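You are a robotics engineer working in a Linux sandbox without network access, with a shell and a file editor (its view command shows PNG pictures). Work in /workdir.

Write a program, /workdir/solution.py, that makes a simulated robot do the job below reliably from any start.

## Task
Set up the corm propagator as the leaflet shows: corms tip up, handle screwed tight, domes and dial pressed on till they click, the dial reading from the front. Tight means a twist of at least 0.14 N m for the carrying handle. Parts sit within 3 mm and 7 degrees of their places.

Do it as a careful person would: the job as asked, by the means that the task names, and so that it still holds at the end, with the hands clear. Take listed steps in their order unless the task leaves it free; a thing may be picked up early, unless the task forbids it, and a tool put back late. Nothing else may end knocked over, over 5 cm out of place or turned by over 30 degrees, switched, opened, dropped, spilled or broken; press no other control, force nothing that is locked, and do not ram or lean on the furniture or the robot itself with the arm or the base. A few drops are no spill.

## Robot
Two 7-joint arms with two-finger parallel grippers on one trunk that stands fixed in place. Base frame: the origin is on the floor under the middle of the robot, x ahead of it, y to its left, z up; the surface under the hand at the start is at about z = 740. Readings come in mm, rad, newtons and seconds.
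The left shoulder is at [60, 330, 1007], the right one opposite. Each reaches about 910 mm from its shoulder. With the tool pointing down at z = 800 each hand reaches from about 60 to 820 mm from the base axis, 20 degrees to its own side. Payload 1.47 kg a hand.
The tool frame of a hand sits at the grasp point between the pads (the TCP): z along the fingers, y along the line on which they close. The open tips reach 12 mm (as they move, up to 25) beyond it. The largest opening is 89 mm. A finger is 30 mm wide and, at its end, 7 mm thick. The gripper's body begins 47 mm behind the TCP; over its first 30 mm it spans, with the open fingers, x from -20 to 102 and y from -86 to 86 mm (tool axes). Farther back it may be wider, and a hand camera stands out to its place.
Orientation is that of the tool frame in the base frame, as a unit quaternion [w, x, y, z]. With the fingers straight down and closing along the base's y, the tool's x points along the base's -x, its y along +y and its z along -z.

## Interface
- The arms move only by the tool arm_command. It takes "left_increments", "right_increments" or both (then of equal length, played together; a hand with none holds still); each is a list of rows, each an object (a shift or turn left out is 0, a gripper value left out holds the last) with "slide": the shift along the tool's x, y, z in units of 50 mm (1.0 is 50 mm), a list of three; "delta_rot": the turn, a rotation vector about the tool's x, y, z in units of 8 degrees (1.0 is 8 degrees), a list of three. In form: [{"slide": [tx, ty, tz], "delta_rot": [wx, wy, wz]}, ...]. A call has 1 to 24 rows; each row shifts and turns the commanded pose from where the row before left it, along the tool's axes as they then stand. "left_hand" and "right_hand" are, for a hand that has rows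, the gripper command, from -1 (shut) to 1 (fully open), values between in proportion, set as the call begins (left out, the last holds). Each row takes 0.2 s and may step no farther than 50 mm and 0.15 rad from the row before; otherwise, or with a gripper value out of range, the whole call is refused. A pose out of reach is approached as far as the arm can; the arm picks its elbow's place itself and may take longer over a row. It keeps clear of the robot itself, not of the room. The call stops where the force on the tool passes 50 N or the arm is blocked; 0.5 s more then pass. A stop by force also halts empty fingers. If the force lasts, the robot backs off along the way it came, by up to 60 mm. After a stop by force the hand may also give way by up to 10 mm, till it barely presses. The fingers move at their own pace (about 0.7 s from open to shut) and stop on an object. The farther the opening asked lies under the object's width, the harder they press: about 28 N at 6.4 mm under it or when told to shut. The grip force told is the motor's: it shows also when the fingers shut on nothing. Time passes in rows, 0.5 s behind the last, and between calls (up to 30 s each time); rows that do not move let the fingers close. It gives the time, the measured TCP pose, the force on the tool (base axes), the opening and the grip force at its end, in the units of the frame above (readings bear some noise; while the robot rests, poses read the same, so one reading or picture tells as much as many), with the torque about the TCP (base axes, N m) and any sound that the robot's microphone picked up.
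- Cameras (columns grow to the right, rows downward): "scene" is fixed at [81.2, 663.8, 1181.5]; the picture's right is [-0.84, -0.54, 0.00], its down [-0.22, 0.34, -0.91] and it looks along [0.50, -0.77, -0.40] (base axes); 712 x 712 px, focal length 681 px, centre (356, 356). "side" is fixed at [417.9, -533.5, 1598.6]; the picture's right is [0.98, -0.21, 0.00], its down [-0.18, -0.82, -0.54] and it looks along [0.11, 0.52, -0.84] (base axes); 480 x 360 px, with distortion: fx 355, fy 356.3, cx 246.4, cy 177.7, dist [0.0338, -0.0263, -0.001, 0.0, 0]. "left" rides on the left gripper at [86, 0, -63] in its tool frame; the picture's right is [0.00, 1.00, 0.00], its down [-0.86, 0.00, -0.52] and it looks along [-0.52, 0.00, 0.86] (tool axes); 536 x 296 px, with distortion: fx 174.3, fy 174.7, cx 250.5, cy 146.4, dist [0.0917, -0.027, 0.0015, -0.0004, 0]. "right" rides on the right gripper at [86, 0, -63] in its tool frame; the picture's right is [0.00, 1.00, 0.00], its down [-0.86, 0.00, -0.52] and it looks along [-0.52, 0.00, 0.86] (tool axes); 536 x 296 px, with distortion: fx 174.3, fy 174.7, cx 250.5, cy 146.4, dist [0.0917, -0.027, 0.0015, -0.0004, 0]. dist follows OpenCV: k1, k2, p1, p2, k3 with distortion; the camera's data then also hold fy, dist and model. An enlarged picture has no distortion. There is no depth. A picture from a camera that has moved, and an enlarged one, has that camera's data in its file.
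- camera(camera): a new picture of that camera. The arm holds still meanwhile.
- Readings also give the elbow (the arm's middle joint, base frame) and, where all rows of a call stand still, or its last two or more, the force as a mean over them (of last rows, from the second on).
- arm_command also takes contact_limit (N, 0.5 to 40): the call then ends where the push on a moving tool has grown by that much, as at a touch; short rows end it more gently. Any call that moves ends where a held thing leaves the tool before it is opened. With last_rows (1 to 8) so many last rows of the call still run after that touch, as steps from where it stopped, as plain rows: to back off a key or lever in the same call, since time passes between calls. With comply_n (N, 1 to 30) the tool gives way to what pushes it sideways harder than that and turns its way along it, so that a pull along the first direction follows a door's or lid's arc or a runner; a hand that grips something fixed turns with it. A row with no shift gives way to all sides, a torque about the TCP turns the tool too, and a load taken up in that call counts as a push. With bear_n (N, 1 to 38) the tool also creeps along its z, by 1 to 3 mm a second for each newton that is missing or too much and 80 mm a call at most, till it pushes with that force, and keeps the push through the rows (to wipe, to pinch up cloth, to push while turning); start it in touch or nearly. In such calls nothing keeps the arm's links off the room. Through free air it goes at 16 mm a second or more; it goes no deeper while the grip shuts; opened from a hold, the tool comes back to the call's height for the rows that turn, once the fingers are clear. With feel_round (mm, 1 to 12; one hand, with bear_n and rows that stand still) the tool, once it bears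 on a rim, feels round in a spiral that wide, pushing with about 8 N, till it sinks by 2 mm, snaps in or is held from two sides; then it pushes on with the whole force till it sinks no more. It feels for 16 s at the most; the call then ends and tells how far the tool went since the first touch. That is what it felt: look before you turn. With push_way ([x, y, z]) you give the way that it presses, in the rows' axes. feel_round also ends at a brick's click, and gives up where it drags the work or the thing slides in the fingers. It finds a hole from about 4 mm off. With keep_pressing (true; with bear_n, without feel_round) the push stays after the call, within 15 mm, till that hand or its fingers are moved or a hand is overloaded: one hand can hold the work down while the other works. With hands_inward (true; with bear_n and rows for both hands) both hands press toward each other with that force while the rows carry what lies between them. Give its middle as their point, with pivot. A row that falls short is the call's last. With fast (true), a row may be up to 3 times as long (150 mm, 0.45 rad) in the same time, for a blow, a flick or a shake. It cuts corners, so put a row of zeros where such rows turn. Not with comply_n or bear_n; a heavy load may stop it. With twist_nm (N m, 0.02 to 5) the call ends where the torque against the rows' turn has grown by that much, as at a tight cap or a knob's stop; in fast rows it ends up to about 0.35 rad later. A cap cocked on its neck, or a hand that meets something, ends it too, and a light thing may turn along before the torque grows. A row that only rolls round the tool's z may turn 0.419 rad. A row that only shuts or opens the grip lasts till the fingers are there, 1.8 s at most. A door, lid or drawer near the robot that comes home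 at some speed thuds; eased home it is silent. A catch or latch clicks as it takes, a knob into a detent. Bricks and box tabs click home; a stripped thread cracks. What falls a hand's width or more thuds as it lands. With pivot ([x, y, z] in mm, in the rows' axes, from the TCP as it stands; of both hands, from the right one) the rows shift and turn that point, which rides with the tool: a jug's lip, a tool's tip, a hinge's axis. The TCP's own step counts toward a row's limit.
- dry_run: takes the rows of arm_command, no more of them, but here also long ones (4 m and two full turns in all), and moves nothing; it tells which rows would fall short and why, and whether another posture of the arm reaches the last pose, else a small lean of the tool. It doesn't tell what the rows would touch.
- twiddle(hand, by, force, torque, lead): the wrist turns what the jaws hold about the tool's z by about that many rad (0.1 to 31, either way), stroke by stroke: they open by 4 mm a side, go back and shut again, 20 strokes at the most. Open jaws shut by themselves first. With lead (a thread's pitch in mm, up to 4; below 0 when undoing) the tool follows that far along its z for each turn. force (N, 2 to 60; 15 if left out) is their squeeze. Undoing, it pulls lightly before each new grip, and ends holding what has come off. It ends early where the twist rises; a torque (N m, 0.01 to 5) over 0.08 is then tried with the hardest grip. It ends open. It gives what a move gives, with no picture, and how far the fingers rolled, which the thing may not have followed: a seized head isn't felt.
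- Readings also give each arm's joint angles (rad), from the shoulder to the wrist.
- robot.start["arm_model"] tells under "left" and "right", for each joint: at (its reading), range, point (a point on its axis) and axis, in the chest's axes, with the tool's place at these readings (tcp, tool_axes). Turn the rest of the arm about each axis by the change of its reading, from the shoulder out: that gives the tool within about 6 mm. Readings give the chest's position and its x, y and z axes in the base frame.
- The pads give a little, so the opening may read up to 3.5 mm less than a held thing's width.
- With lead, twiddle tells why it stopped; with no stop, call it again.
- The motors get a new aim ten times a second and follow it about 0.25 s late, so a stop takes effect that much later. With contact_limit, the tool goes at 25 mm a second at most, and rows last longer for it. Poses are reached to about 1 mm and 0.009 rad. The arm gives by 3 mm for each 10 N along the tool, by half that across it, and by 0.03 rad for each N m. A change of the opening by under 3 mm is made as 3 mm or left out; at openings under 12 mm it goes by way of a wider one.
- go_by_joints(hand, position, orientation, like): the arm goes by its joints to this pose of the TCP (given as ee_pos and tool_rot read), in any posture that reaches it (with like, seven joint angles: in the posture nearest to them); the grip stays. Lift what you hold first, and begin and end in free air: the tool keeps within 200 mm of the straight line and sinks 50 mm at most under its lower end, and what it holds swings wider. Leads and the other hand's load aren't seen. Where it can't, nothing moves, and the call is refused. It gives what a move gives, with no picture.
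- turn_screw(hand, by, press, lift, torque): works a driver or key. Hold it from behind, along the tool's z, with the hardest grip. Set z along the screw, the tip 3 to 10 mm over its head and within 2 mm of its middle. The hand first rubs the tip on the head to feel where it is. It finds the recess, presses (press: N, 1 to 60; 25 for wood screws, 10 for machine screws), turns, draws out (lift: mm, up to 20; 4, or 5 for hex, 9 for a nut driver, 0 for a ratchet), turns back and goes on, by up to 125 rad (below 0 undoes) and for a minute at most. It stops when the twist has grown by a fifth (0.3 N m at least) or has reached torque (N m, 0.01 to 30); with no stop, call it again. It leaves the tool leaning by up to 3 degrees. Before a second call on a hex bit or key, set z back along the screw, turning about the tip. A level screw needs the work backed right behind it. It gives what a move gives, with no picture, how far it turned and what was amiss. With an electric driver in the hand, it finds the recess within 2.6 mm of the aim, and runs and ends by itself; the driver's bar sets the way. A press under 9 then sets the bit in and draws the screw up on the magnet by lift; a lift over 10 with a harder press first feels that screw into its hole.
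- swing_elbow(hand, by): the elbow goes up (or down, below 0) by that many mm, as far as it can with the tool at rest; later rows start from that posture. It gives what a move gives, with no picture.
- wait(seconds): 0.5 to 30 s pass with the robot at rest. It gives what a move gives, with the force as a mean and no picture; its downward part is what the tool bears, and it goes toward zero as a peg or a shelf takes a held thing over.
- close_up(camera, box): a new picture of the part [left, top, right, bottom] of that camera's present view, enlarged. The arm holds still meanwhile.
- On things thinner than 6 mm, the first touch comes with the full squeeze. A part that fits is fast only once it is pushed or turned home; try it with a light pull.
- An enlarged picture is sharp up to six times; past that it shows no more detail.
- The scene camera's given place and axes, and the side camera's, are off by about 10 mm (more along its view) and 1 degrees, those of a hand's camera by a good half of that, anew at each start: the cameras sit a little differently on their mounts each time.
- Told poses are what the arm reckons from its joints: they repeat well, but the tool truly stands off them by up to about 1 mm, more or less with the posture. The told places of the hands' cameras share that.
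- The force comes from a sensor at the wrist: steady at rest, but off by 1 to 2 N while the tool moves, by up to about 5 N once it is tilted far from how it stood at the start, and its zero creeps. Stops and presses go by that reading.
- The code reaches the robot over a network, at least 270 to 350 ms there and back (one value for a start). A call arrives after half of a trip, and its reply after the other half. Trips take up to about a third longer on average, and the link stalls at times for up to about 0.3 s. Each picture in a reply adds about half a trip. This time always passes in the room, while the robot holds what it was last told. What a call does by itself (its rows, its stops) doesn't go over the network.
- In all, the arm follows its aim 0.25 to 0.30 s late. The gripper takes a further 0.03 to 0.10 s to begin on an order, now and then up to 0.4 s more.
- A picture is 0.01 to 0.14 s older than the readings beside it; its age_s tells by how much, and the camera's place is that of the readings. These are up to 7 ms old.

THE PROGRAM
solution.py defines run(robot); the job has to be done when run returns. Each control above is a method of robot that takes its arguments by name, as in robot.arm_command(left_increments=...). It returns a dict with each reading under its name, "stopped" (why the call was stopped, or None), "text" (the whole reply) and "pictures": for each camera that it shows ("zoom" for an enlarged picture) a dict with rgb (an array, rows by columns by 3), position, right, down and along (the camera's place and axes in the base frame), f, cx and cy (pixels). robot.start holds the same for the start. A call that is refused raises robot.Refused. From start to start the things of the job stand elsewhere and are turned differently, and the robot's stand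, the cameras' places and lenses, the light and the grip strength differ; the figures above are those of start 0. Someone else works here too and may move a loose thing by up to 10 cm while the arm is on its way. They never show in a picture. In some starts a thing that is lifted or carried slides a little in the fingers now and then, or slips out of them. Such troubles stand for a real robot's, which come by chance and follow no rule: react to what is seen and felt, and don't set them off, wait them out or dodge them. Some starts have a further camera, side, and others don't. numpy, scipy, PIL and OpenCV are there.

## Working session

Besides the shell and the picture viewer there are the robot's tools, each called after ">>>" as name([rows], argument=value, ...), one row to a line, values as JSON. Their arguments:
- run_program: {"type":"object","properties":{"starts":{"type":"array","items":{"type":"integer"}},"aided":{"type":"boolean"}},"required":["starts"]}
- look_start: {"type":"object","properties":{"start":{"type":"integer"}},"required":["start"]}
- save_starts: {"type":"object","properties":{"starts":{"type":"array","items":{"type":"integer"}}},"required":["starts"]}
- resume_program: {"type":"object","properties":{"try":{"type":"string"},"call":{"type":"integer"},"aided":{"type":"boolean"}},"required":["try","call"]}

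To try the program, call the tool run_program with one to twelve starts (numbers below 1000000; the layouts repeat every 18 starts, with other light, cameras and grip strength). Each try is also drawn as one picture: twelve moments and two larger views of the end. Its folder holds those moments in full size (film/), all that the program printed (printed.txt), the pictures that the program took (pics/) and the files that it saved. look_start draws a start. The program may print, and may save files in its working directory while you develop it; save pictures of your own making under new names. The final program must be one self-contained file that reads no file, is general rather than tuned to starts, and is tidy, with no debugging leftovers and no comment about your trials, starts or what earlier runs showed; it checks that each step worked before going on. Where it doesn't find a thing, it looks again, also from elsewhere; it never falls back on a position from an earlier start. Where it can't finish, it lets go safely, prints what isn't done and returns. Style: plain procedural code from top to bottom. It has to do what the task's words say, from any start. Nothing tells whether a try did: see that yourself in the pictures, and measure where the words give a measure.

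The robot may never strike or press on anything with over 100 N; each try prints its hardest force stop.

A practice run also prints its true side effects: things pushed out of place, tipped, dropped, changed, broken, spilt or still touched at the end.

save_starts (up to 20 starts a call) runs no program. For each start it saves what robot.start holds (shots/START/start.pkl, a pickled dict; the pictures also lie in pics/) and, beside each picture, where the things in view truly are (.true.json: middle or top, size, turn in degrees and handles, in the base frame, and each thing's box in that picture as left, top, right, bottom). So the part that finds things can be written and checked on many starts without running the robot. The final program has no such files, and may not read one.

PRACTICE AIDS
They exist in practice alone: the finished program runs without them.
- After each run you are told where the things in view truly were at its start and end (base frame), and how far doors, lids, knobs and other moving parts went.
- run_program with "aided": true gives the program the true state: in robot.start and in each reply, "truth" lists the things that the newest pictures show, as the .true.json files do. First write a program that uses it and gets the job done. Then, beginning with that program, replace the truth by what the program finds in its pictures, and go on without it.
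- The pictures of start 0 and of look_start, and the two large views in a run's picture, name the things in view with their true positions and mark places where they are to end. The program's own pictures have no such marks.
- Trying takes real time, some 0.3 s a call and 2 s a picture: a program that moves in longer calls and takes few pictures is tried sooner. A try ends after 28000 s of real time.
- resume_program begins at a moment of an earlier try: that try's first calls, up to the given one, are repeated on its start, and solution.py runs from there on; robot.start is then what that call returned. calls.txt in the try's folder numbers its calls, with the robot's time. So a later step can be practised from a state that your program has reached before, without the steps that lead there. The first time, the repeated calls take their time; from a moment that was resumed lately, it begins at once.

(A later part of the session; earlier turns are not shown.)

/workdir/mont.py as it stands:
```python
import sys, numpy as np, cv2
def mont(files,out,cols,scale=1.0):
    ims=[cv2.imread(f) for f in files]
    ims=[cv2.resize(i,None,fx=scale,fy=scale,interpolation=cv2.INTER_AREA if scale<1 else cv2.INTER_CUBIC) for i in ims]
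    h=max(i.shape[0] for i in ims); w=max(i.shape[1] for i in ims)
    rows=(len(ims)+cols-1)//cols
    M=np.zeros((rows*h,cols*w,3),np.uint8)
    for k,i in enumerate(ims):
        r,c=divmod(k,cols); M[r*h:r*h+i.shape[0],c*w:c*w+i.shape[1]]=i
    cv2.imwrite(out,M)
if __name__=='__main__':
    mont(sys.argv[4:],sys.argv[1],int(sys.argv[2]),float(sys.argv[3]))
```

View /workdir/v/s.png

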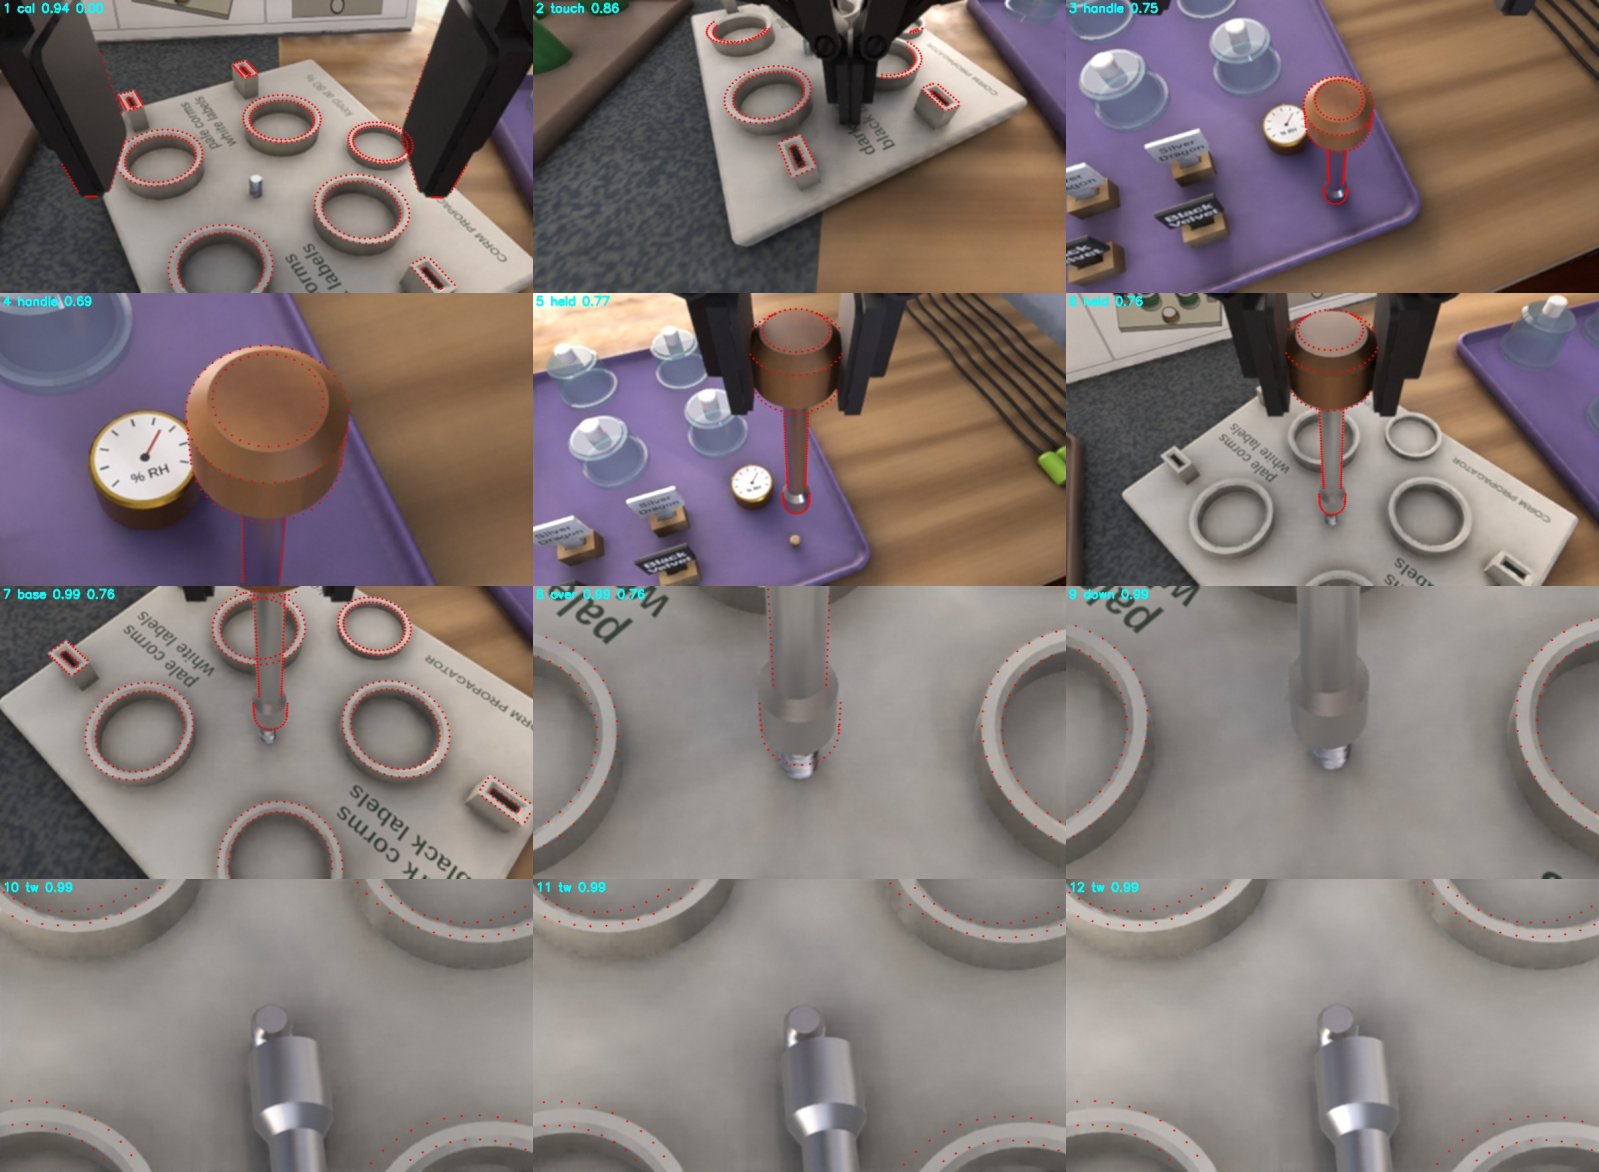

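```bash
cd /workdir && ls && cat p1_shapes.py p2_fit.py
```

```text
c0L.npy
c0R.npy
dbg.py
fitbase.py
fitfing.py
geo.py
lib0.py
lib1.py
mont.py
p1_shapes.py
p2_fit.py
p3_move.py
pics
runs
sheet.py
shots
solution.py
start0
tv.py
v
vis0.py
x1.py
import numpy as np
import cv2
from scipy import ndimage
from scipy.spatial.transform import Rotation as Rot

UP = np.array([0.0, 0.0, 1.0])
SIDE = {"left": 1, "right": -1}
OPEN = 88.8

# ---------------------------------------------------------------- shapes
# All sizes are in mm. A thing's origin is the middle of its foot; that of the base lies under
# its stud, with x to the right and y to the back. Round parts are given as (height, radius).
PROFILES = {
    "cup": [(0, 19.5), (36, 23.5)],
    "corm": [(0, 6), (2, 8), (19, 8), (27, 5), (27.1, 3), (34, 0.5)],
    "dome": [(0, 27), (5, 27), (5.1, 24), (36, 22), (40, 18), (40.1, 6.5), (52, 6.5)],
    "dial": [(0, 17), (14.5, 17), (16, 15.3)],
    "handle": [(0, 7.5), (13, 7.5), (17, 4.75), (91, 4.75), (91.1, 11), (95, 15), (111, 15), (115, 10)],
}
CORNERS = [(-1, -1), (1, -1), (-1, 1), (1, 1)]
PLATE = 16.0
RINGS = [np.array([45.0 * i, 42.0 * j, PLATE]) for i, j in CORNERS]
SLOTS = [np.array([100.0 * i, 42.0 * j, PLATE]) for i, j in CORNERS]
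DIAL_RING = np.array([0.0, -90.0, PLATE])


def turn(degrees):
    c, s = np.cos(np.radians(degrees)), np.sin(np.radians(degrees))
    return np.array([[c, -s, 0], [s, c, 0], [0, 0, 1.0]])


def unit(v):
    return v / (np.linalg.norm(v, axis=-1, keepdims=True) + 1e-12)


def wrap(degrees):
    return (degrees + 180) % 360 - 180


def yaw_of(R):
    return np.degrees(np.arctan2(R[1, 0], R[0, 0]))


def lean_of(R):
    return np.degrees(np.arccos(np.clip(R[2, 2], -1, 1)))


def to_world(frame, P):
    return np.asarray(P, float) @ frame["R"].T + frame["p"]


def to_local(frame, P):
    return (np.asarray(P, float) - frame["p"]) @ frame["R"]


def tip_z(gap):
    """How far the fingertips reach beyond the TCP at this opening."""
    return np.sqrt(55.0 ** 2 - (35.5 - (OPEN - gap) / 2) ** 2) - 30.0


def box_distance(P, middle, half):
    d = np.abs(P - middle) - half
    return np.linalg.norm(np.maximum(d, 0), axis=-1) + np.minimum(d.max(-1), 0)


def round_distance(P, profile):
    z, r = np.array(profile, float).T
    side = np.hypot(P[..., 0], P[..., 1]) - np.interp(P[..., 2], z, r)
    d = np.stack([side, np.maximum(z[0] - P[..., 2], P[..., 2] - z[-1])], -1)
    return np.linalg.norm(np.maximum(d, 0), axis=-1) + np.minimum(d.max(-1), 0)


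def hand_boxes(gap):
    """The gripper as boxes (middle, half sizes) in the tool frame."""
    tip, y = tip_z(gap), gap / 2
    knuckle = 51 + 0.42 * gap
    boxes = [((0, 0, -62), (24, 50, 15)), ((0, 0, -150), (37, 50, 73)),
             ((-44, 0, -99), (12, 18, 20)), ((90, 0, -80), (16, 13, 18)), ((56, 0, -108), (22, 6, 18))]
    for s in (-1, 1):
        boxes += [((0, s * (y + 3.5), tip - 20), (16, 3.5, 20)),
                  ((0, s * (y + 10), tip - 27), (10, 3.5, 17)),
                  ((0, s * (y + 10), tip - 50), (15, 11, 10)),
                  ((0, s * (y + knuckle) / 2, tip - 66), (8, (knuckle - y) / 2, 16))]
    return [(np.array(m, float), np.array(h, float)) for m, h in boxes]


def distance(thing, P):
    """Rough signed distance of world points from a thing."""
    Q, kind = to_local(thing, P), thing["kind"]
    if kind == "hand":
        parts = [box_distance(Q, m, h) for m, h in hand_boxes(thing["gap"])]
    elif kind == "label":
        parts = [box_distance(Q, (0, 0, 13), (6, 1.5, 13)), box_distance(Q, (0, 0, 38), (16, 1.5, 12))]
    elif kind == "base":
        parts = [box_distance(Q, (0, -15, 8), (120, 97.5, 8)), round_distance(Q, [(16, 4), (26.5, 4), (28, 2.7)])]
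        parts += [box_distance(Q, s + (0, 0, 8), (10.2, 5.6, 8)) for s in SLOTS]
        for c, inner, outer, top in [(c, 22.5, 25.5, 11) for c in RINGS] + [(DIAL_RING, 18.2, 20.5, 6)]:
            wall = round_distance(Q - c, [(0, outer), (top, outer)])
            parts.append(np.maximum(wall, inner - np.hypot(Q[..., 0] - c[0], Q[..., 1] - c[1])))
    else:
        parts = [round_distance(Q, PROFILES[kind])]
    return np.min(parts, axis=0)


# An outline is an array of edge samples: point, direction of the edge, way to its brighter side.
def circle(middle, radius, bright=0, count=48):
    a = np.arange(count) * 2 * np.pi / count
    out = np.c_[np.cos(a), np.sin(a), 0 * a]
    return np.c_[np.add(middle, radius * out), np.cross(UP, out), out * bright]


def line(a, b, bright=(0, 0, 0), step=2.0):
    a, b = np.array(a, float), np.array(b, float)
    count = max(2, int(np.linalg.norm(b - a) / step))
    s = (np.arange(count)[:, None] + 0.5) / count
    return np.c_[a + s * (b - a), np.tile(unit(b - a), (count, 1)), np.tile(bright, (count, 1))]


def rectangle(middle, hx, hy, bright=0, cut=1.0, step=2.0):
    sides = []
    for s in (-1, 1):
        sides.append(line((cut - hx, s * hy, 0), (hx - cut, s * hy, 0), (0, s * bright, 0), step))
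        sides.append(line((s * hx, cut - hy, 0), (s * hx, hy - cut, 0), (s * bright, 0, 0), step))
    sides = np.vstack(sides)
    sides[:, :3] += middle
    return sides


def flanks(eye, low, high, step=2.0):
    """The two silhouette lines of a cone between two (height, radius) pairs."""
    (z0, r0), (z1, r1) = low, high
    ratio = (r0 + (r1 - r0) * (eye[2] - z0) / (z1 - z0)) / max(np.hypot(eye[0], eye[1]), 1e-6)
    if abs(ratio) > 0.9:
        return np.zeros((0, 9))
    lines = []
    for s in (-1, 1):
        a = np.arctan2(eye[1], eye[0]) + s * np.arccos(ratio)
        out = np.array([np.cos(a), np.sin(a), 0])
        lines.append(line(r0 * out + z0 * UP, r1 * out + z1 * UP, step=step))
    return np.vstack(lines)


def outline(thing, eye):
    """The edges of a thing in its own frame, for an eye at that place."""
    kind = thing["kind"]
    if kind == "hand":
        tip, y, edges = tip_z(thing["gap"]), thing["gap"] / 2, []
        for s in (-1, 1):
            edges += [line((15.3, s * (y + 7.2), tip - 13), (15.3, s * (y + 7.2), tip - 3), (0, s, 0), 1),
                      line((15.3, s * (y + 2.5), tip - 1.5), (15.3, s * (y + 6), tip - 1.5), UP, 0.4),
                      line((-12, s * y, tip - 0.7), (12, s * y, tip - 0.7), UP),
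                      line((-15, s * y, tip - 25), (-15, s * y, tip - 6), (-1, 0, 0))]
    elif kind == "base":
        edges = [circle(DIAL_RING + 6 * UP, 20.5, -1), circle(DIAL_RING + 5.3 * UP, 17.4, 1)]
        for ring, slot in zip(RINGS, SLOTS):
            edges += [circle(ring + 11 * UP, 25.5, -1), circle(ring + 9.8 * UP, 21.25, 1),
                      rectangle(slot + 16.1 * UP, 10.25, 5.6, -1), rectangle(slot + 14.7 * UP, 6.5, 1.87, 1)]
    elif kind == "label":
        edges = []
        for y in (-1.5, 1.5):
            edges += [line((-15, y, 50), (15, y, 50))]
            for s in (-1, 1):
                edges += [line((s * 16, y, 27), (s * 16, y, 49)), line((s * 7, y, 26), (s * 15, y, 26)),
                          line((s * 6, y, 1), (s * 6, y, 25)), line((s * 0.5, y, 0), (s * 5.5, y, 0))]
        edges += [line((s * 16, -1, z), (s * 16, 1, z), step=0.5) for s in (-1, 1) for z in (26, 50)]
        edges += [line((s * 6, -1, 0), (s * 6, 1, 0), step=0.5) for s in (-1, 1)]
    else:
        shape = PROFILES[kind]
        edges = [flanks(eye, a, b) for a, b in zip(shape, shape[1:]) if b[0] - a[0] > 3]
        rims = {"cup": [(0, 19.5, 0), (36, 23.5, 0), (33.5, 20.3, -1), (30.5, 8.6, 1)],
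                "corm": [(2, 8, 0), (27.1, 3, 0)],
                "dome": [(0, 27, 0), (5, 27, 0), (40.1, 6.5, -1), (52, 6.5, 0)],
                "dial": [(0, 17, 0), (14.5, 17, 0), (16, 15, -1)],
                "handle": [(0, 7.5, 0), (95, 15, 0), (111, 15, 0), (115, 10, 0)]}[kind]
        edges += [circle(z * UP, r, bright, int(16 + 2 * r)) for z, r, bright in rims]
    return np.vstack(edges)


# ---------------------------------------------------------------- pictures
def make_view(picture):
    left, _, right = np.linalg.svd(np.c_[picture["right"], picture["down"], picture["along"]])
    return {"p": np.array(picture["position"], float), "R": left @ right, "rgb": picture["rgb"],
            "f": picture["f"], "fy": picture.get("fy", picture["f"]), "cx": picture["cx"],
            "cy": picture["cy"], "dist": picture.get("dist", np.zeros(5)), "hands": []}


def project(view, P):
    c = to_local(view, P)
    z = np.maximum(c[..., 2], 1.0)
    x, y = c[..., 0] / z, c[..., 1] / z
    if np.any(view["dist"]):
        k1, k2, p1, p2, k3 = view["dist"]
        r2 = np.minimum(x * x + y * y, 3.2)
        gain = 1 + r2 * (k1 + r2 * (k2 + r2 * k3))
        x, y = (x * gain + 2 * p1 * x * y + p2 * (r2 + 2 * x * x),
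                y * gain + p1 * (r2 + 2 * y * y) + 2 * p2 * x * y)
    return np.stack([view["cx"] + view["f"] * x, view["cy"] + view["fy"] * y], -1)


def in_picture(view, uv, border=3):
    height, width = view["rgb"].shape[:2]
    return (uv.min(-1) > border) & (uv[..., 0] < width - 1 - border) & (uv[..., 1] < height - 1 - border)


def hidden(view, P, things, margin, start=0.0):
    """Which points have one of the things between them and the camera."""
    steps = start + np.r_[np.arange(0, 12, 1.5), np.arange(12, 130, 4.0)]
    way = view["p"] - P
    steps = np.minimum(steps, np.linalg.norm(way, axis=1)[:, None] - 45)
    ray = P[:, None] + unit(way)[:, None] * steps[..., None]
    result = np.zeros(len(P), bool)
    for thing in things:
        reach = {"base": 170, "hand": 130, "handle": 120}.get(thing["kind"], 60)
        near = np.linalg.norm(ray - thing["p"], axis=-1) < reach
        blocked = np.zeros(near.shape, bool)
        blocked[near] = distance(thing, ray[near]) < margin
        result |= blocked.any(1)
    return result


def visible_edges(view, thing, others):
    E = outline(thing, to_local(thing, view["p"]))
    E = np.c_[to_world(thing, E[:, :3]), E[:, 3:6] @ thing["R"].T, E[:, 6:] @ thing["R"].T]
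    E = E[in_picture(view, project(view, E[:, :3]))]
    if thing["kind"] == "hand" or not len(E):
        return E
    keep = ~hidden(view, E[:, :3], view["hands"] + list(others), 0.8)
    if thing["kind"] == "dome":
        keep &= ~((to_local(thing, E[:, :3])[:, 2] > 40) & hidden(view, E[:, :3], [thing], -0.3, 1.5))
    elif thing["kind"] == "cup":
        inner = np.hypot(*to_local(thing, E[:, :3])[:, :2].T) < 20.4
        high = to_local(thing, E[:, :3])[:, 2] > 25
        ray = unit(to_local(thing, view["p"]) - to_local(thing, E[:, :3]))
        rise = (36 - to_local(thing, E[:, :3])[:, 2]) / np.maximum(ray[:, 2], 0.05)
        mouth = np.hypot(*(to_local(thing, E[:, :3]) + ray * rise[:, None])[:, :2].T)
        keep &= np.where(inner & high, mouth < 20.4, ~hidden(view, E[:, :3], [thing], -0.3, 1.5))
    elif thing["kind"] != "base":
        keep &= ~hidden(view, E[:, :3], [thing], -0.2, 1.0)
    return E[keep]


def find_edges(view, E, reach):
    """The nearest clear edge in the picture across each sample: place, normal, weight, px per mm."""
    P = E[:, :3]
    uv = project(view, P)
    along = unit(project(view, P + 0.2 * E[:, 3:6]) - uv)
    normal = np.c_[along[:, 1], -along[:, 0]]
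    normal[((project(view, P + 0.2 * E[:, 6:]) - uv) * normal).sum(1) < 0] *= -1
    scale = view["f"] / to_local(view, P)[:, 2]
    span = np.maximum(reach * scale, 2.0)
    blur = max(0.7, np.median(span) / 10)
    image = cv2.GaussianBlur(view["rgb"].astype(np.float32), (0, 0), blur)
    ticks = np.linspace(-1, 1, 31)
    profile = 0
    for k in (-1.5, 0, 1.5):
        q = uv[:, None] + (ticks * span[:, None])[..., None] * normal[:, None] + k * along[:, None]
        q = q.astype(np.float32)
        profile = profile + cv2.remap(image, q[..., 0], q[..., 1], cv2.INTER_CUBIC,
                                      borderMode=cv2.BORDER_REPLICATE) / 3
    slope = (profile[:, 2:] - profile[:, :-2]) / (span[:, None, None] * 2 / 15) * 2.5 * np.hypot(blur, 1)
    step = np.where(E[:, 6:].any(1)[:, None], slope.mean(2), np.sqrt((slope ** 2).mean(2)))
    peak = (step[:, 1:-1] >= step[:, 2:]) & (step[:, 1:-1] >= step[:, :-2])
    score = peak * np.sqrt(np.maximum(step[:, 1:-1], 0)) * np.exp(-ticks[2:-2] ** 2)
    i, rows = score.argmax(1) + 1, np.arange(len(P))
    a, b, c = step[rows, i - 1], step[rows, i], step[rows, i + 1]
    shift = (ticks[i + 1] + np.clip(0.5 * (a - c) / (a - 2 * b + c - 1e-9), -1, 1) / 15) * span
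    found = uv + shift[:, None] * normal
    weight = np.clip((b - 3) / 10, 0, 1) * (score.max(1) > 0) * in_picture(view, found)
    return found, normal, weight, scale


def fit(thing, views, spread, reaches=(3, 2, 1.2, 0.8), others=(), axes=np.eye(3), pivot=None):
    """Moves a copy of the thing till its edges match the pictures. spread is the leeway along and
    about the axes, in mm and degrees. The copy's 'match' is the share of its edges that were found."""
    pivot = thing["p"] if pivot is None else pivot
    spread = np.r_[spread[:3], np.radians(spread[3:])]
    free = np.flatnonzero(spread)

    def posed(x):
        R = Rot.from_rotvec(axes @ (x * spread)[3:]).as_matrix()
        return dict(thing, p=pivot + R @ (thing["p"] - pivot) + axes @ (x * spread)[:3], R=R @ thing["R"])

    def misfit(x):
        moved = posed(x)
        return np.concatenate([((project(view, to_world(moved, P)) - found) * normal).sum(1) / scale
                               for view, P, found, normal, _, scale in seen])

    x, error, weight, scale = np.zeros(6), np.zeros(0), np.zeros(0), np.ones(0)
    for reach in reaches:
        seen, moved = [], posed(x)
        for view in views:
            E = visible_edges(view, moved, others)
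            if len(E):
                seen.append((view, to_local(moved, E[:, :3])) + find_edges(view, E, reach))
        if not seen:
            return dict(thing, match=0.0, count=0)
        weight, scale = (np.concatenate([s[k] for s in seen]) for k in (4, 5))
        for _ in range(4):
            error = misfit(x)
            J = np.array([(misfit(x + 1e-3 * np.eye(6)[k]) - error) / 1e-3 for k in free]).T.reshape(len(error), -1)
            w = weight / (1 + (error / (0.25 * reach)) ** 2) / 0.5 ** 2
            x[free] -= np.linalg.solve(J.T @ (J * w[:, None]) + np.eye(len(free)), J.T @ (w * error) + x[free])
    good = weight * (np.abs(misfit(x)) < np.maximum(0.5, 0.8 / scale))
    return dict(posed(x), match=float(good.mean()), count=len(good))
```

```bash
cd /workdir && cat dbg.py p3_move.py x1.py sheet.py; head -60 runs/007_start0/printed.txt; cat runs/007_start0/calls.txt | cut -c1-200
```

```text
import pickle, time
DBG = {"n": 0}
def overlay(view, things, k=1.5, others=None):
    im = cv2.resize(np.ascontiguousarray(view["rgb"][..., ::-1]), None, fx=k, fy=k, interpolation=cv2.INTER_CUBIC)
    for t in things:
        E = visible_edges(view, t, others if others is not None else [])
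        for u in (project(view, E[:, :3]) if len(E) else []):
            cv2.circle(im, (int(((u[0] + .5) * k - .5) * 16), int(((u[1] + .5) * k - .5) * 16)), 16, (0, 0, 255), -1, cv2.LINE_AA, 4)
    return np.ascontiguousarray(im[::-1, ::-1])
def show(tag, view, things, others=None):
    DBG["n"] += 1
    im = overlay(view, things, others=others)
    cv2.putText(im, f"{DBG['n']} {tag} " + " ".join(f"{t.get('match', 0):.2f}" for t in things[:4]), (4, 18), 0, 0.6, (255, 255, 0), 2)
    cv2.imwrite(f"d{DBG['n']:03d}_{tag}.jpg", im, [1, 88])
    v = dict(view, rgb=cv2.imencode(".png", view["rgb"])[1])
    pickle.dump((v, things, others), open(f"d{DBG['n']:03d}_{tag}.pkl", "wb"))
def unshow(path):
    v, things, others = pickle.load(open(path, "rb"))
    v["rgb"] = cv2.imdecode(v["rgb"], 1)
    return v, things, others
def fmt(t):
    return f"{t['kind']} {np.round(t['p'], 2).tolist()} yaw {yaw_of(t['R']):.2f} lean {lean_of(t['R']):.2f} match {t.get('match', 0):.2f}/{t.get('count', 0)}"
def st(h, tag=""):
    a = ARMS[h]; r = STATE["reply"]
    extra = [l for l in r["text"].split("\n") if not any(k in l for k in ("_ee_pos", "_tool_rot", "_ft_force", "_torque", "_finger_gap", "_gripper_force", "_joint a", "_elbow", "chest", "time_s", "mean force", "allow a turn"))]
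    print("  ", tag, r["time_s"], a["p"].round(1).tolist(), "e", (a["p"] - a["aim"]).round(1).tolist(), "yaw %.1f" % a["yaw"], "F", a["force"].round(1).tolist(), "T", r[h + "_torque"], "gap", a["gap"], r[h + "_gripper_force"], "j3,7", a["joints"][2], a["joints"][6], r["stopped"], extra)


# ---------------------------------------------------------------- arms
STATE = {}
ARMS = {"left": {}, "right": {}}


def orient(yaw, tilt):
    """Tool pointing down, its camera side turned away from 'yaw', its fingers leant toward it by 'tilt'."""
    return Rot.from_euler("ZY", [yaw, -tilt], degrees=True).as_matrix() @ np.diag([-1.0, 1.0, -1.0])


def note(reply):
    for hand, arm in ARMS.items():
        w, x, y, z = reply[hand + "_tool_rot"]
        arm.update(p=np.array(reply[hand + "_ee_pos"], float), R=Rot.from_quat([x, y, z, w]).as_matrix(),
                   gap=reply[hand + "_finger_gap"], force=np.array(reply[hand + "_ft_force"], float),
                   joints=reply[hand + "_joint angles"])
    STATE["reply"] = reply
    return reply


def heading(hand, p):
    return np.degrees(np.arctan2(p[1] - 330 * SIDE[hand], p[0] - 60))


def take_aim_from_reading(hand):
    arm = ARMS[hand]
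    yaw = np.degrees(np.arctan2(-arm["R"][0, 1], arm["R"][1, 1]))
    rough = heading(hand, arm["p"]) + SIDE[hand] * (np.degrees(arm["joints"][6]) + 180)
    rough = arm.get("yaw", rough) if abs(wrap(yaw - arm.get("yaw", yaw))) < 5 else rough
    z = turn(-yaw) @ arm["R"][:, 2]
    arm.update(aim=arm["p"].copy(), aim_R=arm["R"].copy(), yaw=rough + wrap(yaw - rough),
               tilt=np.degrees(np.arctan2(z[0], -z[2])))


def move(hand, p=None, yaw=None, tilt=None, gap=None, step=45.0, still=0, **options):
    arm = ARMS[hand]
    p = arm["aim"] if p is None else np.array(p, float)
    yaw = arm["yaw"] if yaw is None else yaw
    tilt = arm["tilt"] if tilt is None else tilt
    count = int(max(1, np.ceil(np.linalg.norm(p - arm["aim"]) / step),
                    np.ceil(np.hypot(yaw - arm["yaw"], tilt - arm["tilt"]) / 8)))
    rows, at, R = [], arm["aim"], arm["aim_R"]
    for s in np.arange(1, count + 1) / count:
        next_p = arm["aim"] + s * (p - arm["aim"])
        next_R = orient(arm["yaw"] + s * (yaw - arm["yaw"]), arm["tilt"] + s * (tilt - arm["tilt"]))
        rows.append({"slide": ((next_p - at) @ R / 50).tolist(),
                     "delta_rot": (Rot.from_matrix(R.T @ next_R).as_rotvec(degrees=True) / 8).tolist()})
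        at, R = next_p, next_R
    rows += [{}] * still
    if gap is not None:
        options[hand + "_hand"] = float(np.clip(2 * gap / OPEN - 1, -1, 1))
    for first in range(0, len(rows), 24):
        reply = note(STATE["robot"].arm_command(**{hand + "_increments": rows[first:first + 24]}, **options))
        if reply["stopped"] or "out of reach" in reply["text"] or "bear_n" in options:
            take_aim_from_reading(hand)
            return reply
    arm.update(aim=at, aim_R=R, yaw=yaw, tilt=tilt)
    return reply


def tool(hand):
    return {"kind": "hand", "p": ARMS[hand]["p"], "R": ARMS[hand]["R"], "gap": ARMS[hand]["gap"]}


def hand_view(hand, picture):
    """A view from a hand's camera, set where the calibration says the camera really sits."""
    view, arm = make_view(picture), ARMS[hand]
    R = view["R"] @ arm["told_mount"]["R"].T
    frame = dict(tool(hand), R=R, p=view["p"] - R @ arm["told_mount"]["p"])
    return dict(view, p=to_world(frame, arm["mount"]["p"]), R=R @ arm["mount"]["R"], hands=[frame])


def look(hand, P, size):
    """An enlarged picture that takes in a ball of that size round the point."""
    arm = ARMS[hand]
    lens = dict(arm["lens"], p=to_world(arm, arm["mount"]["p"]), R=arm["R"] @ arm["mount"]["R"])
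    height, width = lens["rgb"].shape[:2]
    uv = project(lens, P + size / 2 * unit(np.array([[i, j, k] for i in (-1, 0, 1) for j in (-1, 0, 1) for k in (-1, 0, 1)], float)))
    half = np.array([width, height]) * np.clip((np.ptp(uv, axis=0) / (width, height)).max(), 1 / 6, 0.98) / 2
    middle = np.clip((uv.min(0) + uv.max(0)) / 2, half, (width, height) - half)
    reply = STATE["robot"].close_up(camera=hand, box=np.r_[middle - half, middle + half].tolist())
    return hand_view(hand, reply["pictures"]["zoom"])


def begin(robot):
    STATE["robot"] = robot
    note(robot.start)
    for hand, arm in ARMS.items():
        take_aim_from_reading(hand)
        lens = make_view(robot.start["pictures"][hand])
        mount = {"p": to_local(arm, lens["p"]), "R": arm["R"].T @ lens["R"]}
        arm.update(lens=lens, told_mount=mount, mount=dict(mount))


def calibrate(hand, base):
    arm = ARMS[hand]
    view = look(hand, to_world(arm, (0, 0, 0)), 70)
    for rnd in range(2):
        frame = view["hands"][0]
        base = fit(base, [view], (10, 10, 10, 1, 1, 3), (8, 5, 3, 2, 1.2, .8) if rnd == 0 else (2, 1.2, .8))
        level = Rot.align_vectors([UP], [base["R"][:, 2]])[0].as_matrix()
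        view = dict(view, R=level @ view["R"])
        base = dict(base, p=view["p"] + level @ (base["p"] - view["p"]), R=level @ base["R"])
        fingers = fit(frame, [view], (8, 8, 8, 0, 0, 1), (8, 5, 3, 2, 1.2, .8) if rnd == 0 else (1.2, .8), axes=frame["R"])
        print(fmt(base), fmt(fingers))
        arm["mount"] = {"p": to_local(fingers, view["p"]), "R": fingers["R"].T @ view["R"]}
        old = view
        view = dict(view, p=to_world(frame, arm["mount"]["p"]), R=frame["R"] @ arm["mount"]["R"])
        base = dict(base, p=to_world(view, to_local(old, base["p"])), R=view["R"] @ old["R"].T @ base["R"])
    show("cal", view, [base, frame])
    print(hand, arm["mount"]["p"].round(2), (arm["mount"]["p"] - arm["told_mount"]["p"]).round(2), fmt(base))
    return base


def run(robot):
    begin(robot)
    base = {"kind": "base", "p": np.array([571., -11.7, 740]), "R": turn(28)}
    move("left", [430, 330, 1000], 15)
    h = "right"
    move(h, [500, -15, 850], 0, 0)
    base = calibrate(h, base)
    move(h, [510, -15, 800], 0, 0, gap=0, still=3)
    spot = to_world(base, [0, 0, 16]) + [-35, 0, 0]
    spot = to_world(base, [-70, 0, 16])
    move(h, spot + [0, 0, 30]); st(h, "above")
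    move(h, spot + [0, 0, 20], contact_limit=2, step=1); st(h, "touch")
    v = look(h, base["p"] + [-20, 0, 20], 150)
    b = fit(base, [v], (2, 2, 2, .2, .2, 1)); show("touch", v, [b]); print(fmt(b), "tip over foot", v["hands"][0]["p"][2] - tip_z(0) - b["p"][2])
    move(h, spot + [0, 0, 100], gap=89); st(h)
    handle = {"kind": "handle", "p": np.array([458., -383, 744]), "R": turn(0)}
    move(h, [458, -383, 930], -20); st(h)
    v = look(h, handle["p"] + [0, 0, 70], 150)
    handle = fit(handle, [v], (8, 8, 1, 0, 0, 0), (8, 5, 3, 2, 1, .8)); show("handle", v, [handle]); print(fmt(handle))
    v = look(h, handle["p"] + [0, 0, 100], 60)
    handle = fit(handle, [v], (3, 3, 1, 0, 0, 0)); show("handle", v, [handle]); print(fmt(handle))
    move(h, handle["p"] + [0, 0, 93 + 24], gap=50); st(h)
    move(h, gap=0); st(h, "shut")
    move(h, ARMS[h]["aim"] + [0, 0, 70], step=15); st(h, "lift")
    held = dict(handle, p=handle["p"] + [0, 0, 70])
    v = look(h, held["p"] + [0, 0, 55], 130)
    t = fit(held, [v], (2, 2, 2, 2, 2, 0), pivot=ARMS[h]["p"]); show("held", v, [t]); print(fmt(t), to_local(v["hands"][0], t["p"]))
    move(h, base["p"] + [0, 0, 40 + 117], -20); st(h)
    held = dict(handle, p=ARMS[h]["p"] - [0, 0, 117])
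    v = look(h, held["p"] + [0, 0, 55], 130)
    t = fit(held, [v], (2, 2, 2, 2, 2, 0), pivot=ARMS[h]["p"]); show("held", v, [t]); print(fmt(t), to_local(v["hands"][0], t["p"]))
    v = look(h, base["p"] + [0, 0, 25], 140)
    b = fit(base, [v], (2, 2, 2, .2, .2, 1), others=[t]); show("base", v, [b, t]); print(fmt(b))
    d = b["p"] - t["p"]; d[2] += 31
    move(h, ARMS[h]["p"] + d); st(h, "over")
    v = look(h, base["p"] + [0, 0, 30], 30); show("over", v, [b, dict(t, p=t["p"] + d)])
    move(h, ARMS[h]["aim"] - [0, 0, 14], contact_limit=4, step=1); st(h, "down")
    v = look(h, base["p"] + [0, 0, 25], 30); show("down", v, [b])
    for i in range(3):
        note(robot.twiddle(hand=h, by=6.28, force=15, torque=0.05, lead=1.25)); take_aim_from_reading(h); st(h, "twiddle")
        v = look(h, base["p"] + [0, 0, 25], 30); show("tw", v, [b])
import sys,glob,cv2,numpy as np
from mont import mont
run=sorted(glob.glob(f'runs/{int(sys.argv[1]):03d}_*'))[0]
pat=sys.argv[2] if len(sys.argv)>2 else '*'
fs=[]
for p in pat.split(','):
    if '-' in p and p.replace('-','').isdigit():
        a,b=map(int,p.split('-')); fs+=[f for i in range(a,b+1) for f in glob.glob(f'{run}/d{i:03d}_*.jpg')]
    elif p.isdigit(): fs+=glob.glob(f'{run}/d{int(p):03d}_*.jpg')
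    else: fs+=sorted(glob.glob(f'{run}/d*_{p}.jpg'))
cols=int(sys.argv[3]) if len(sys.argv)>3 else 3
mont(fs,'v/s.png',cols,min(1,1600/cols/804)); print(len(fs))
base [576.0, -10.67, 740.08] yaw 27.36 lean 0.00 match 0.94/552 hand [504.01, -14.9, 849.49] yaw 179.98 lean 179.97 match 0.94/78
base [571.62, -10.83, 740.12] yaw 27.50 lean 0.00 match 0.94/557 hand [499.62, -15.25, 849.53] yaw -179.92 lean 179.97 match 0.95/78
right [ 91.01   0.55 -63.08] [ 4.44 -0.77 -0.11] base [571.59, -10.82, 740.15] yaw 27.55 lean 0.00 match 0.94/557
   above 8.2 [509.2, -44.3, 786.8] e [-0.3, -1.1, 0.6] yaw 0.0 F [-0.4, 0.3, -0.2] T [-0.04, -0.06, 0.0] gap 0.0 22.9 j3,7 -0.372 -2.756 None []
   touch 10.4 [509.1, -43.9, 781.2] e [0.0, 0.0, 0.0] yaw 0.1 F [-0.1, -0.3, 0.2] T [0.04, -0.04, 0.01] gap 0.0 22.5 j3,7 -0.365 -2.758 stopped in row 7 (right hand): the force on the tool changed by as much as was asked; the commanded pose now lies on the row's line, as far along as the tool got ["stopped in row 7 (right hand): the force on the tool changed by as much as was asked; the commanded pose now lies on the row's line, as far along as the tool got"]
base [572.34, -10.82, 739.96] yaw 27.49 lean 0.09 match 0.86/275 tip over foot 17.0100364631071
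    12.5 [509.8, -42.8, 855.6] e [0.3, 0.4, -0.6] yaw 0.1 F [-0.1, 0.1, -0.2] T [-0.02, -0.01, 0.0] gap 88.8 0.1 j3,7 -0.387 -2.697 None []
    15.9 [458.4, -381.9, 931.6] e [0.4, 1.1, 1.6] yaw -20.0 F [-0.1, 0.3, -0.1] T [-0.04, -0.02, 0.0] gap 88.8 0.0 j3,7 -0.749 -2.754 None []
handle [455.6, -384.51, 744.37] yaw 0.00 lean 0.00 match 0.75/200
handle [455.72, -384.52, 744.14] yaw 0.00 lean 0.00 match 0.69/160
    18.5 [455.6, -383.3, 862.7] e [-0.1, 1.2, 1.6] yaw -20.0 F [0.0, -0.1, 0.0] T [0.01, -0.01, 0.0] gap 49.6 0.0 j3,7 -0.806 -2.836 None []
   shut 19.9 [455.5, -383.3, 862.7] e [-0.2, 1.2, 1.6] yaw -20.0 F [0.0, 0.2, 0.0] T [0.01, -0.05, 0.0] gap 30.1 27.9 j3,7 -0.803 -2.833 None []
   lift 22.6 [455.6, -383.2, 932.4] e [-0.1, 1.3, 1.3] yaw -20.0 F [0.0, 0.2, -0.7] T [-0.03, 0.0, -0.01] gap 30.1 27.5 j3,7 -0.733 -2.751 None []
handle [455.05, -384.45, 815.25] yaw 0.00 lean 0.69 match 0.77/180 [ -0.33394193  -0.98684286 117.15750114]
    25.9 [573.6, -11.1, 895.7] e [2.0, -0.3, -1.5] yaw -20.0 F [0.4, 0.1, -0.8] T [-0.02, 0.03, -0.01] gap 30.1 27.7 j3,7 -0.41 -2.374 None []
handle [571.87, -12.09, 777.7] yaw -0.00 lean 1.18 match 0.76/183 [ -0.37274332  -1.11021751 117.89259042]
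base [570.93, -10.51, 740.5] yaw 27.61 lean 0.09 match 0.99/490
   over 28.4 [573.9, -10.1, 888.9] e [1.2, -0.6, -0.6] yaw -20.0 F [-0.2, -0.2, -0.6] T [0.02, -0.04, 0.0] gap 30.1 28.1 j3,7 -0.403 -2.375 None []
   down 30.8 [573.8, -9.6, 887.3] e [0.0, 0.0, 0.0] yaw -20.1 F [0.0, -0.1, 0.1] T [-0.03, -0.03, 0.0] gap 30.1 27.4 j3,7 -0.401 -2.375 stopped in row 5 (right hand): the force on the tool changed by as much as was asked; the commanded pose now lies on the row's line, as far along as the tool got ["stopped in row 5 (right hand): the force on the tool changed by as much as was asked; the commanded pose now lies on the row's line, as far along as the tool got"]
   twiddle 53.3 [574.0, -9.4, 884.4] e [0.0, 0.0, 0.0] yaw -150.3 F [-0.4, -0.1, -0.1] T [0.01, -0.07, 0.0] gap 0.0 22.4 j3,7 -0.503 -0.136 the grip shut on nothing ['fingers rolled: 5.411', 'strokes: 2', 'stopped: the grip shut on nothing']
   twiddle 56.2 [574.1, -9.4, 884.3] e [0.0, 0.0, 0.0] yaw -150.3 F [-0.3, 0.1, 0.0] T [-0.02, -0.05, 0.01] gap 0.0 22.7 j3,7 -0.503 -0.136 the jaws are shut, and hold nothing ['fingers rolled: 0.0', 'strokes: 0', 'stopped: the jaws are shut, and hold nothing']
   twiddle 59.2 [574.0, -9.4, 884.3] e [0.0, 0.0, 0.0] yaw -150.3 F [-0.1, 0.0, 0.1] T [-0.01, -0.02, 0.01] gap 0.0 22.5 j3,7 -0.503 -0.136 the jaws are shut, and hold nothing ['fingers rolled: 0.0', 'strokes: 0', 'stopped: the jaws are shut, and hold nothing']
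1 1.8 s arm_command
2 4.1 s arm_command
3 4.5 s close_up
4 7.0 s arm_command
5 8.2 s arm_command
6 10.4 s arm_command
7 10.8 s close_up
8 12.5 s arm_command
9 15.9 s arm_command
10 16.2 s close_up
11 17.0 s close_up
12 18.5 s arm_command
13 19.9 s arm_command
14 22.6 s arm_command
15 22.9 s close_up
16 25.9 s arm_command
17 26.3 s close_up
18 26.9 s close_up
19 28.4 s arm_command
20 28.7 s close_up
21 30.8 s arm_command
22 31.2 s close_up
23 53.3 s twiddle
24 53.6 s close_up
25 56.2 s twiddle
26 56.6 s close_up
27 59.2 s twiddle
28 59.6 s close_up
```

View /workdir/start0/pics/000_scene.png

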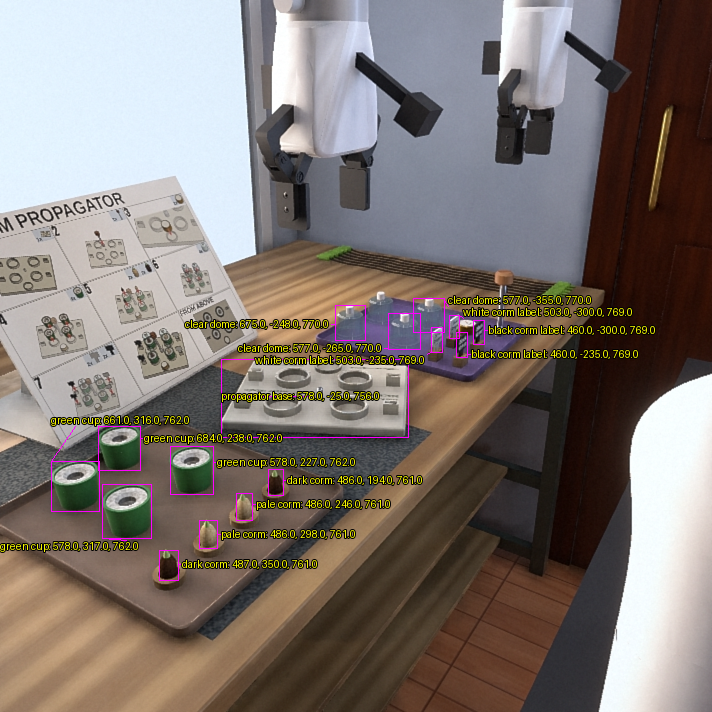

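```bash
cd /workdir && ls runs/007_start0 && python3 sheet.py 7 5-10 2
```

```text
calls.txt
d001_cal.jpg
d001_cal.pkl
d002_touch.jpg
d002_touch.pkl
d003_handle.jpg
d003_handle.pkl
d004_handle.jpg
d004_handle.pkl
d005_held.jpg
d005_held.pkl
d006_held.jpg
d006_held.pkl
d007_base.jpg
d007_base.pkl
d008_over.jpg
d008_over.pkl
d009_down.jpg
d009_down.pkl
d010_tw.jpg
d010_tw.pkl
d011_tw.jpg
d011_tw.pkl
d012_tw.jpg
d012_tw.pkl
film
film.png
pics
printed.txt
solution.py
6
```

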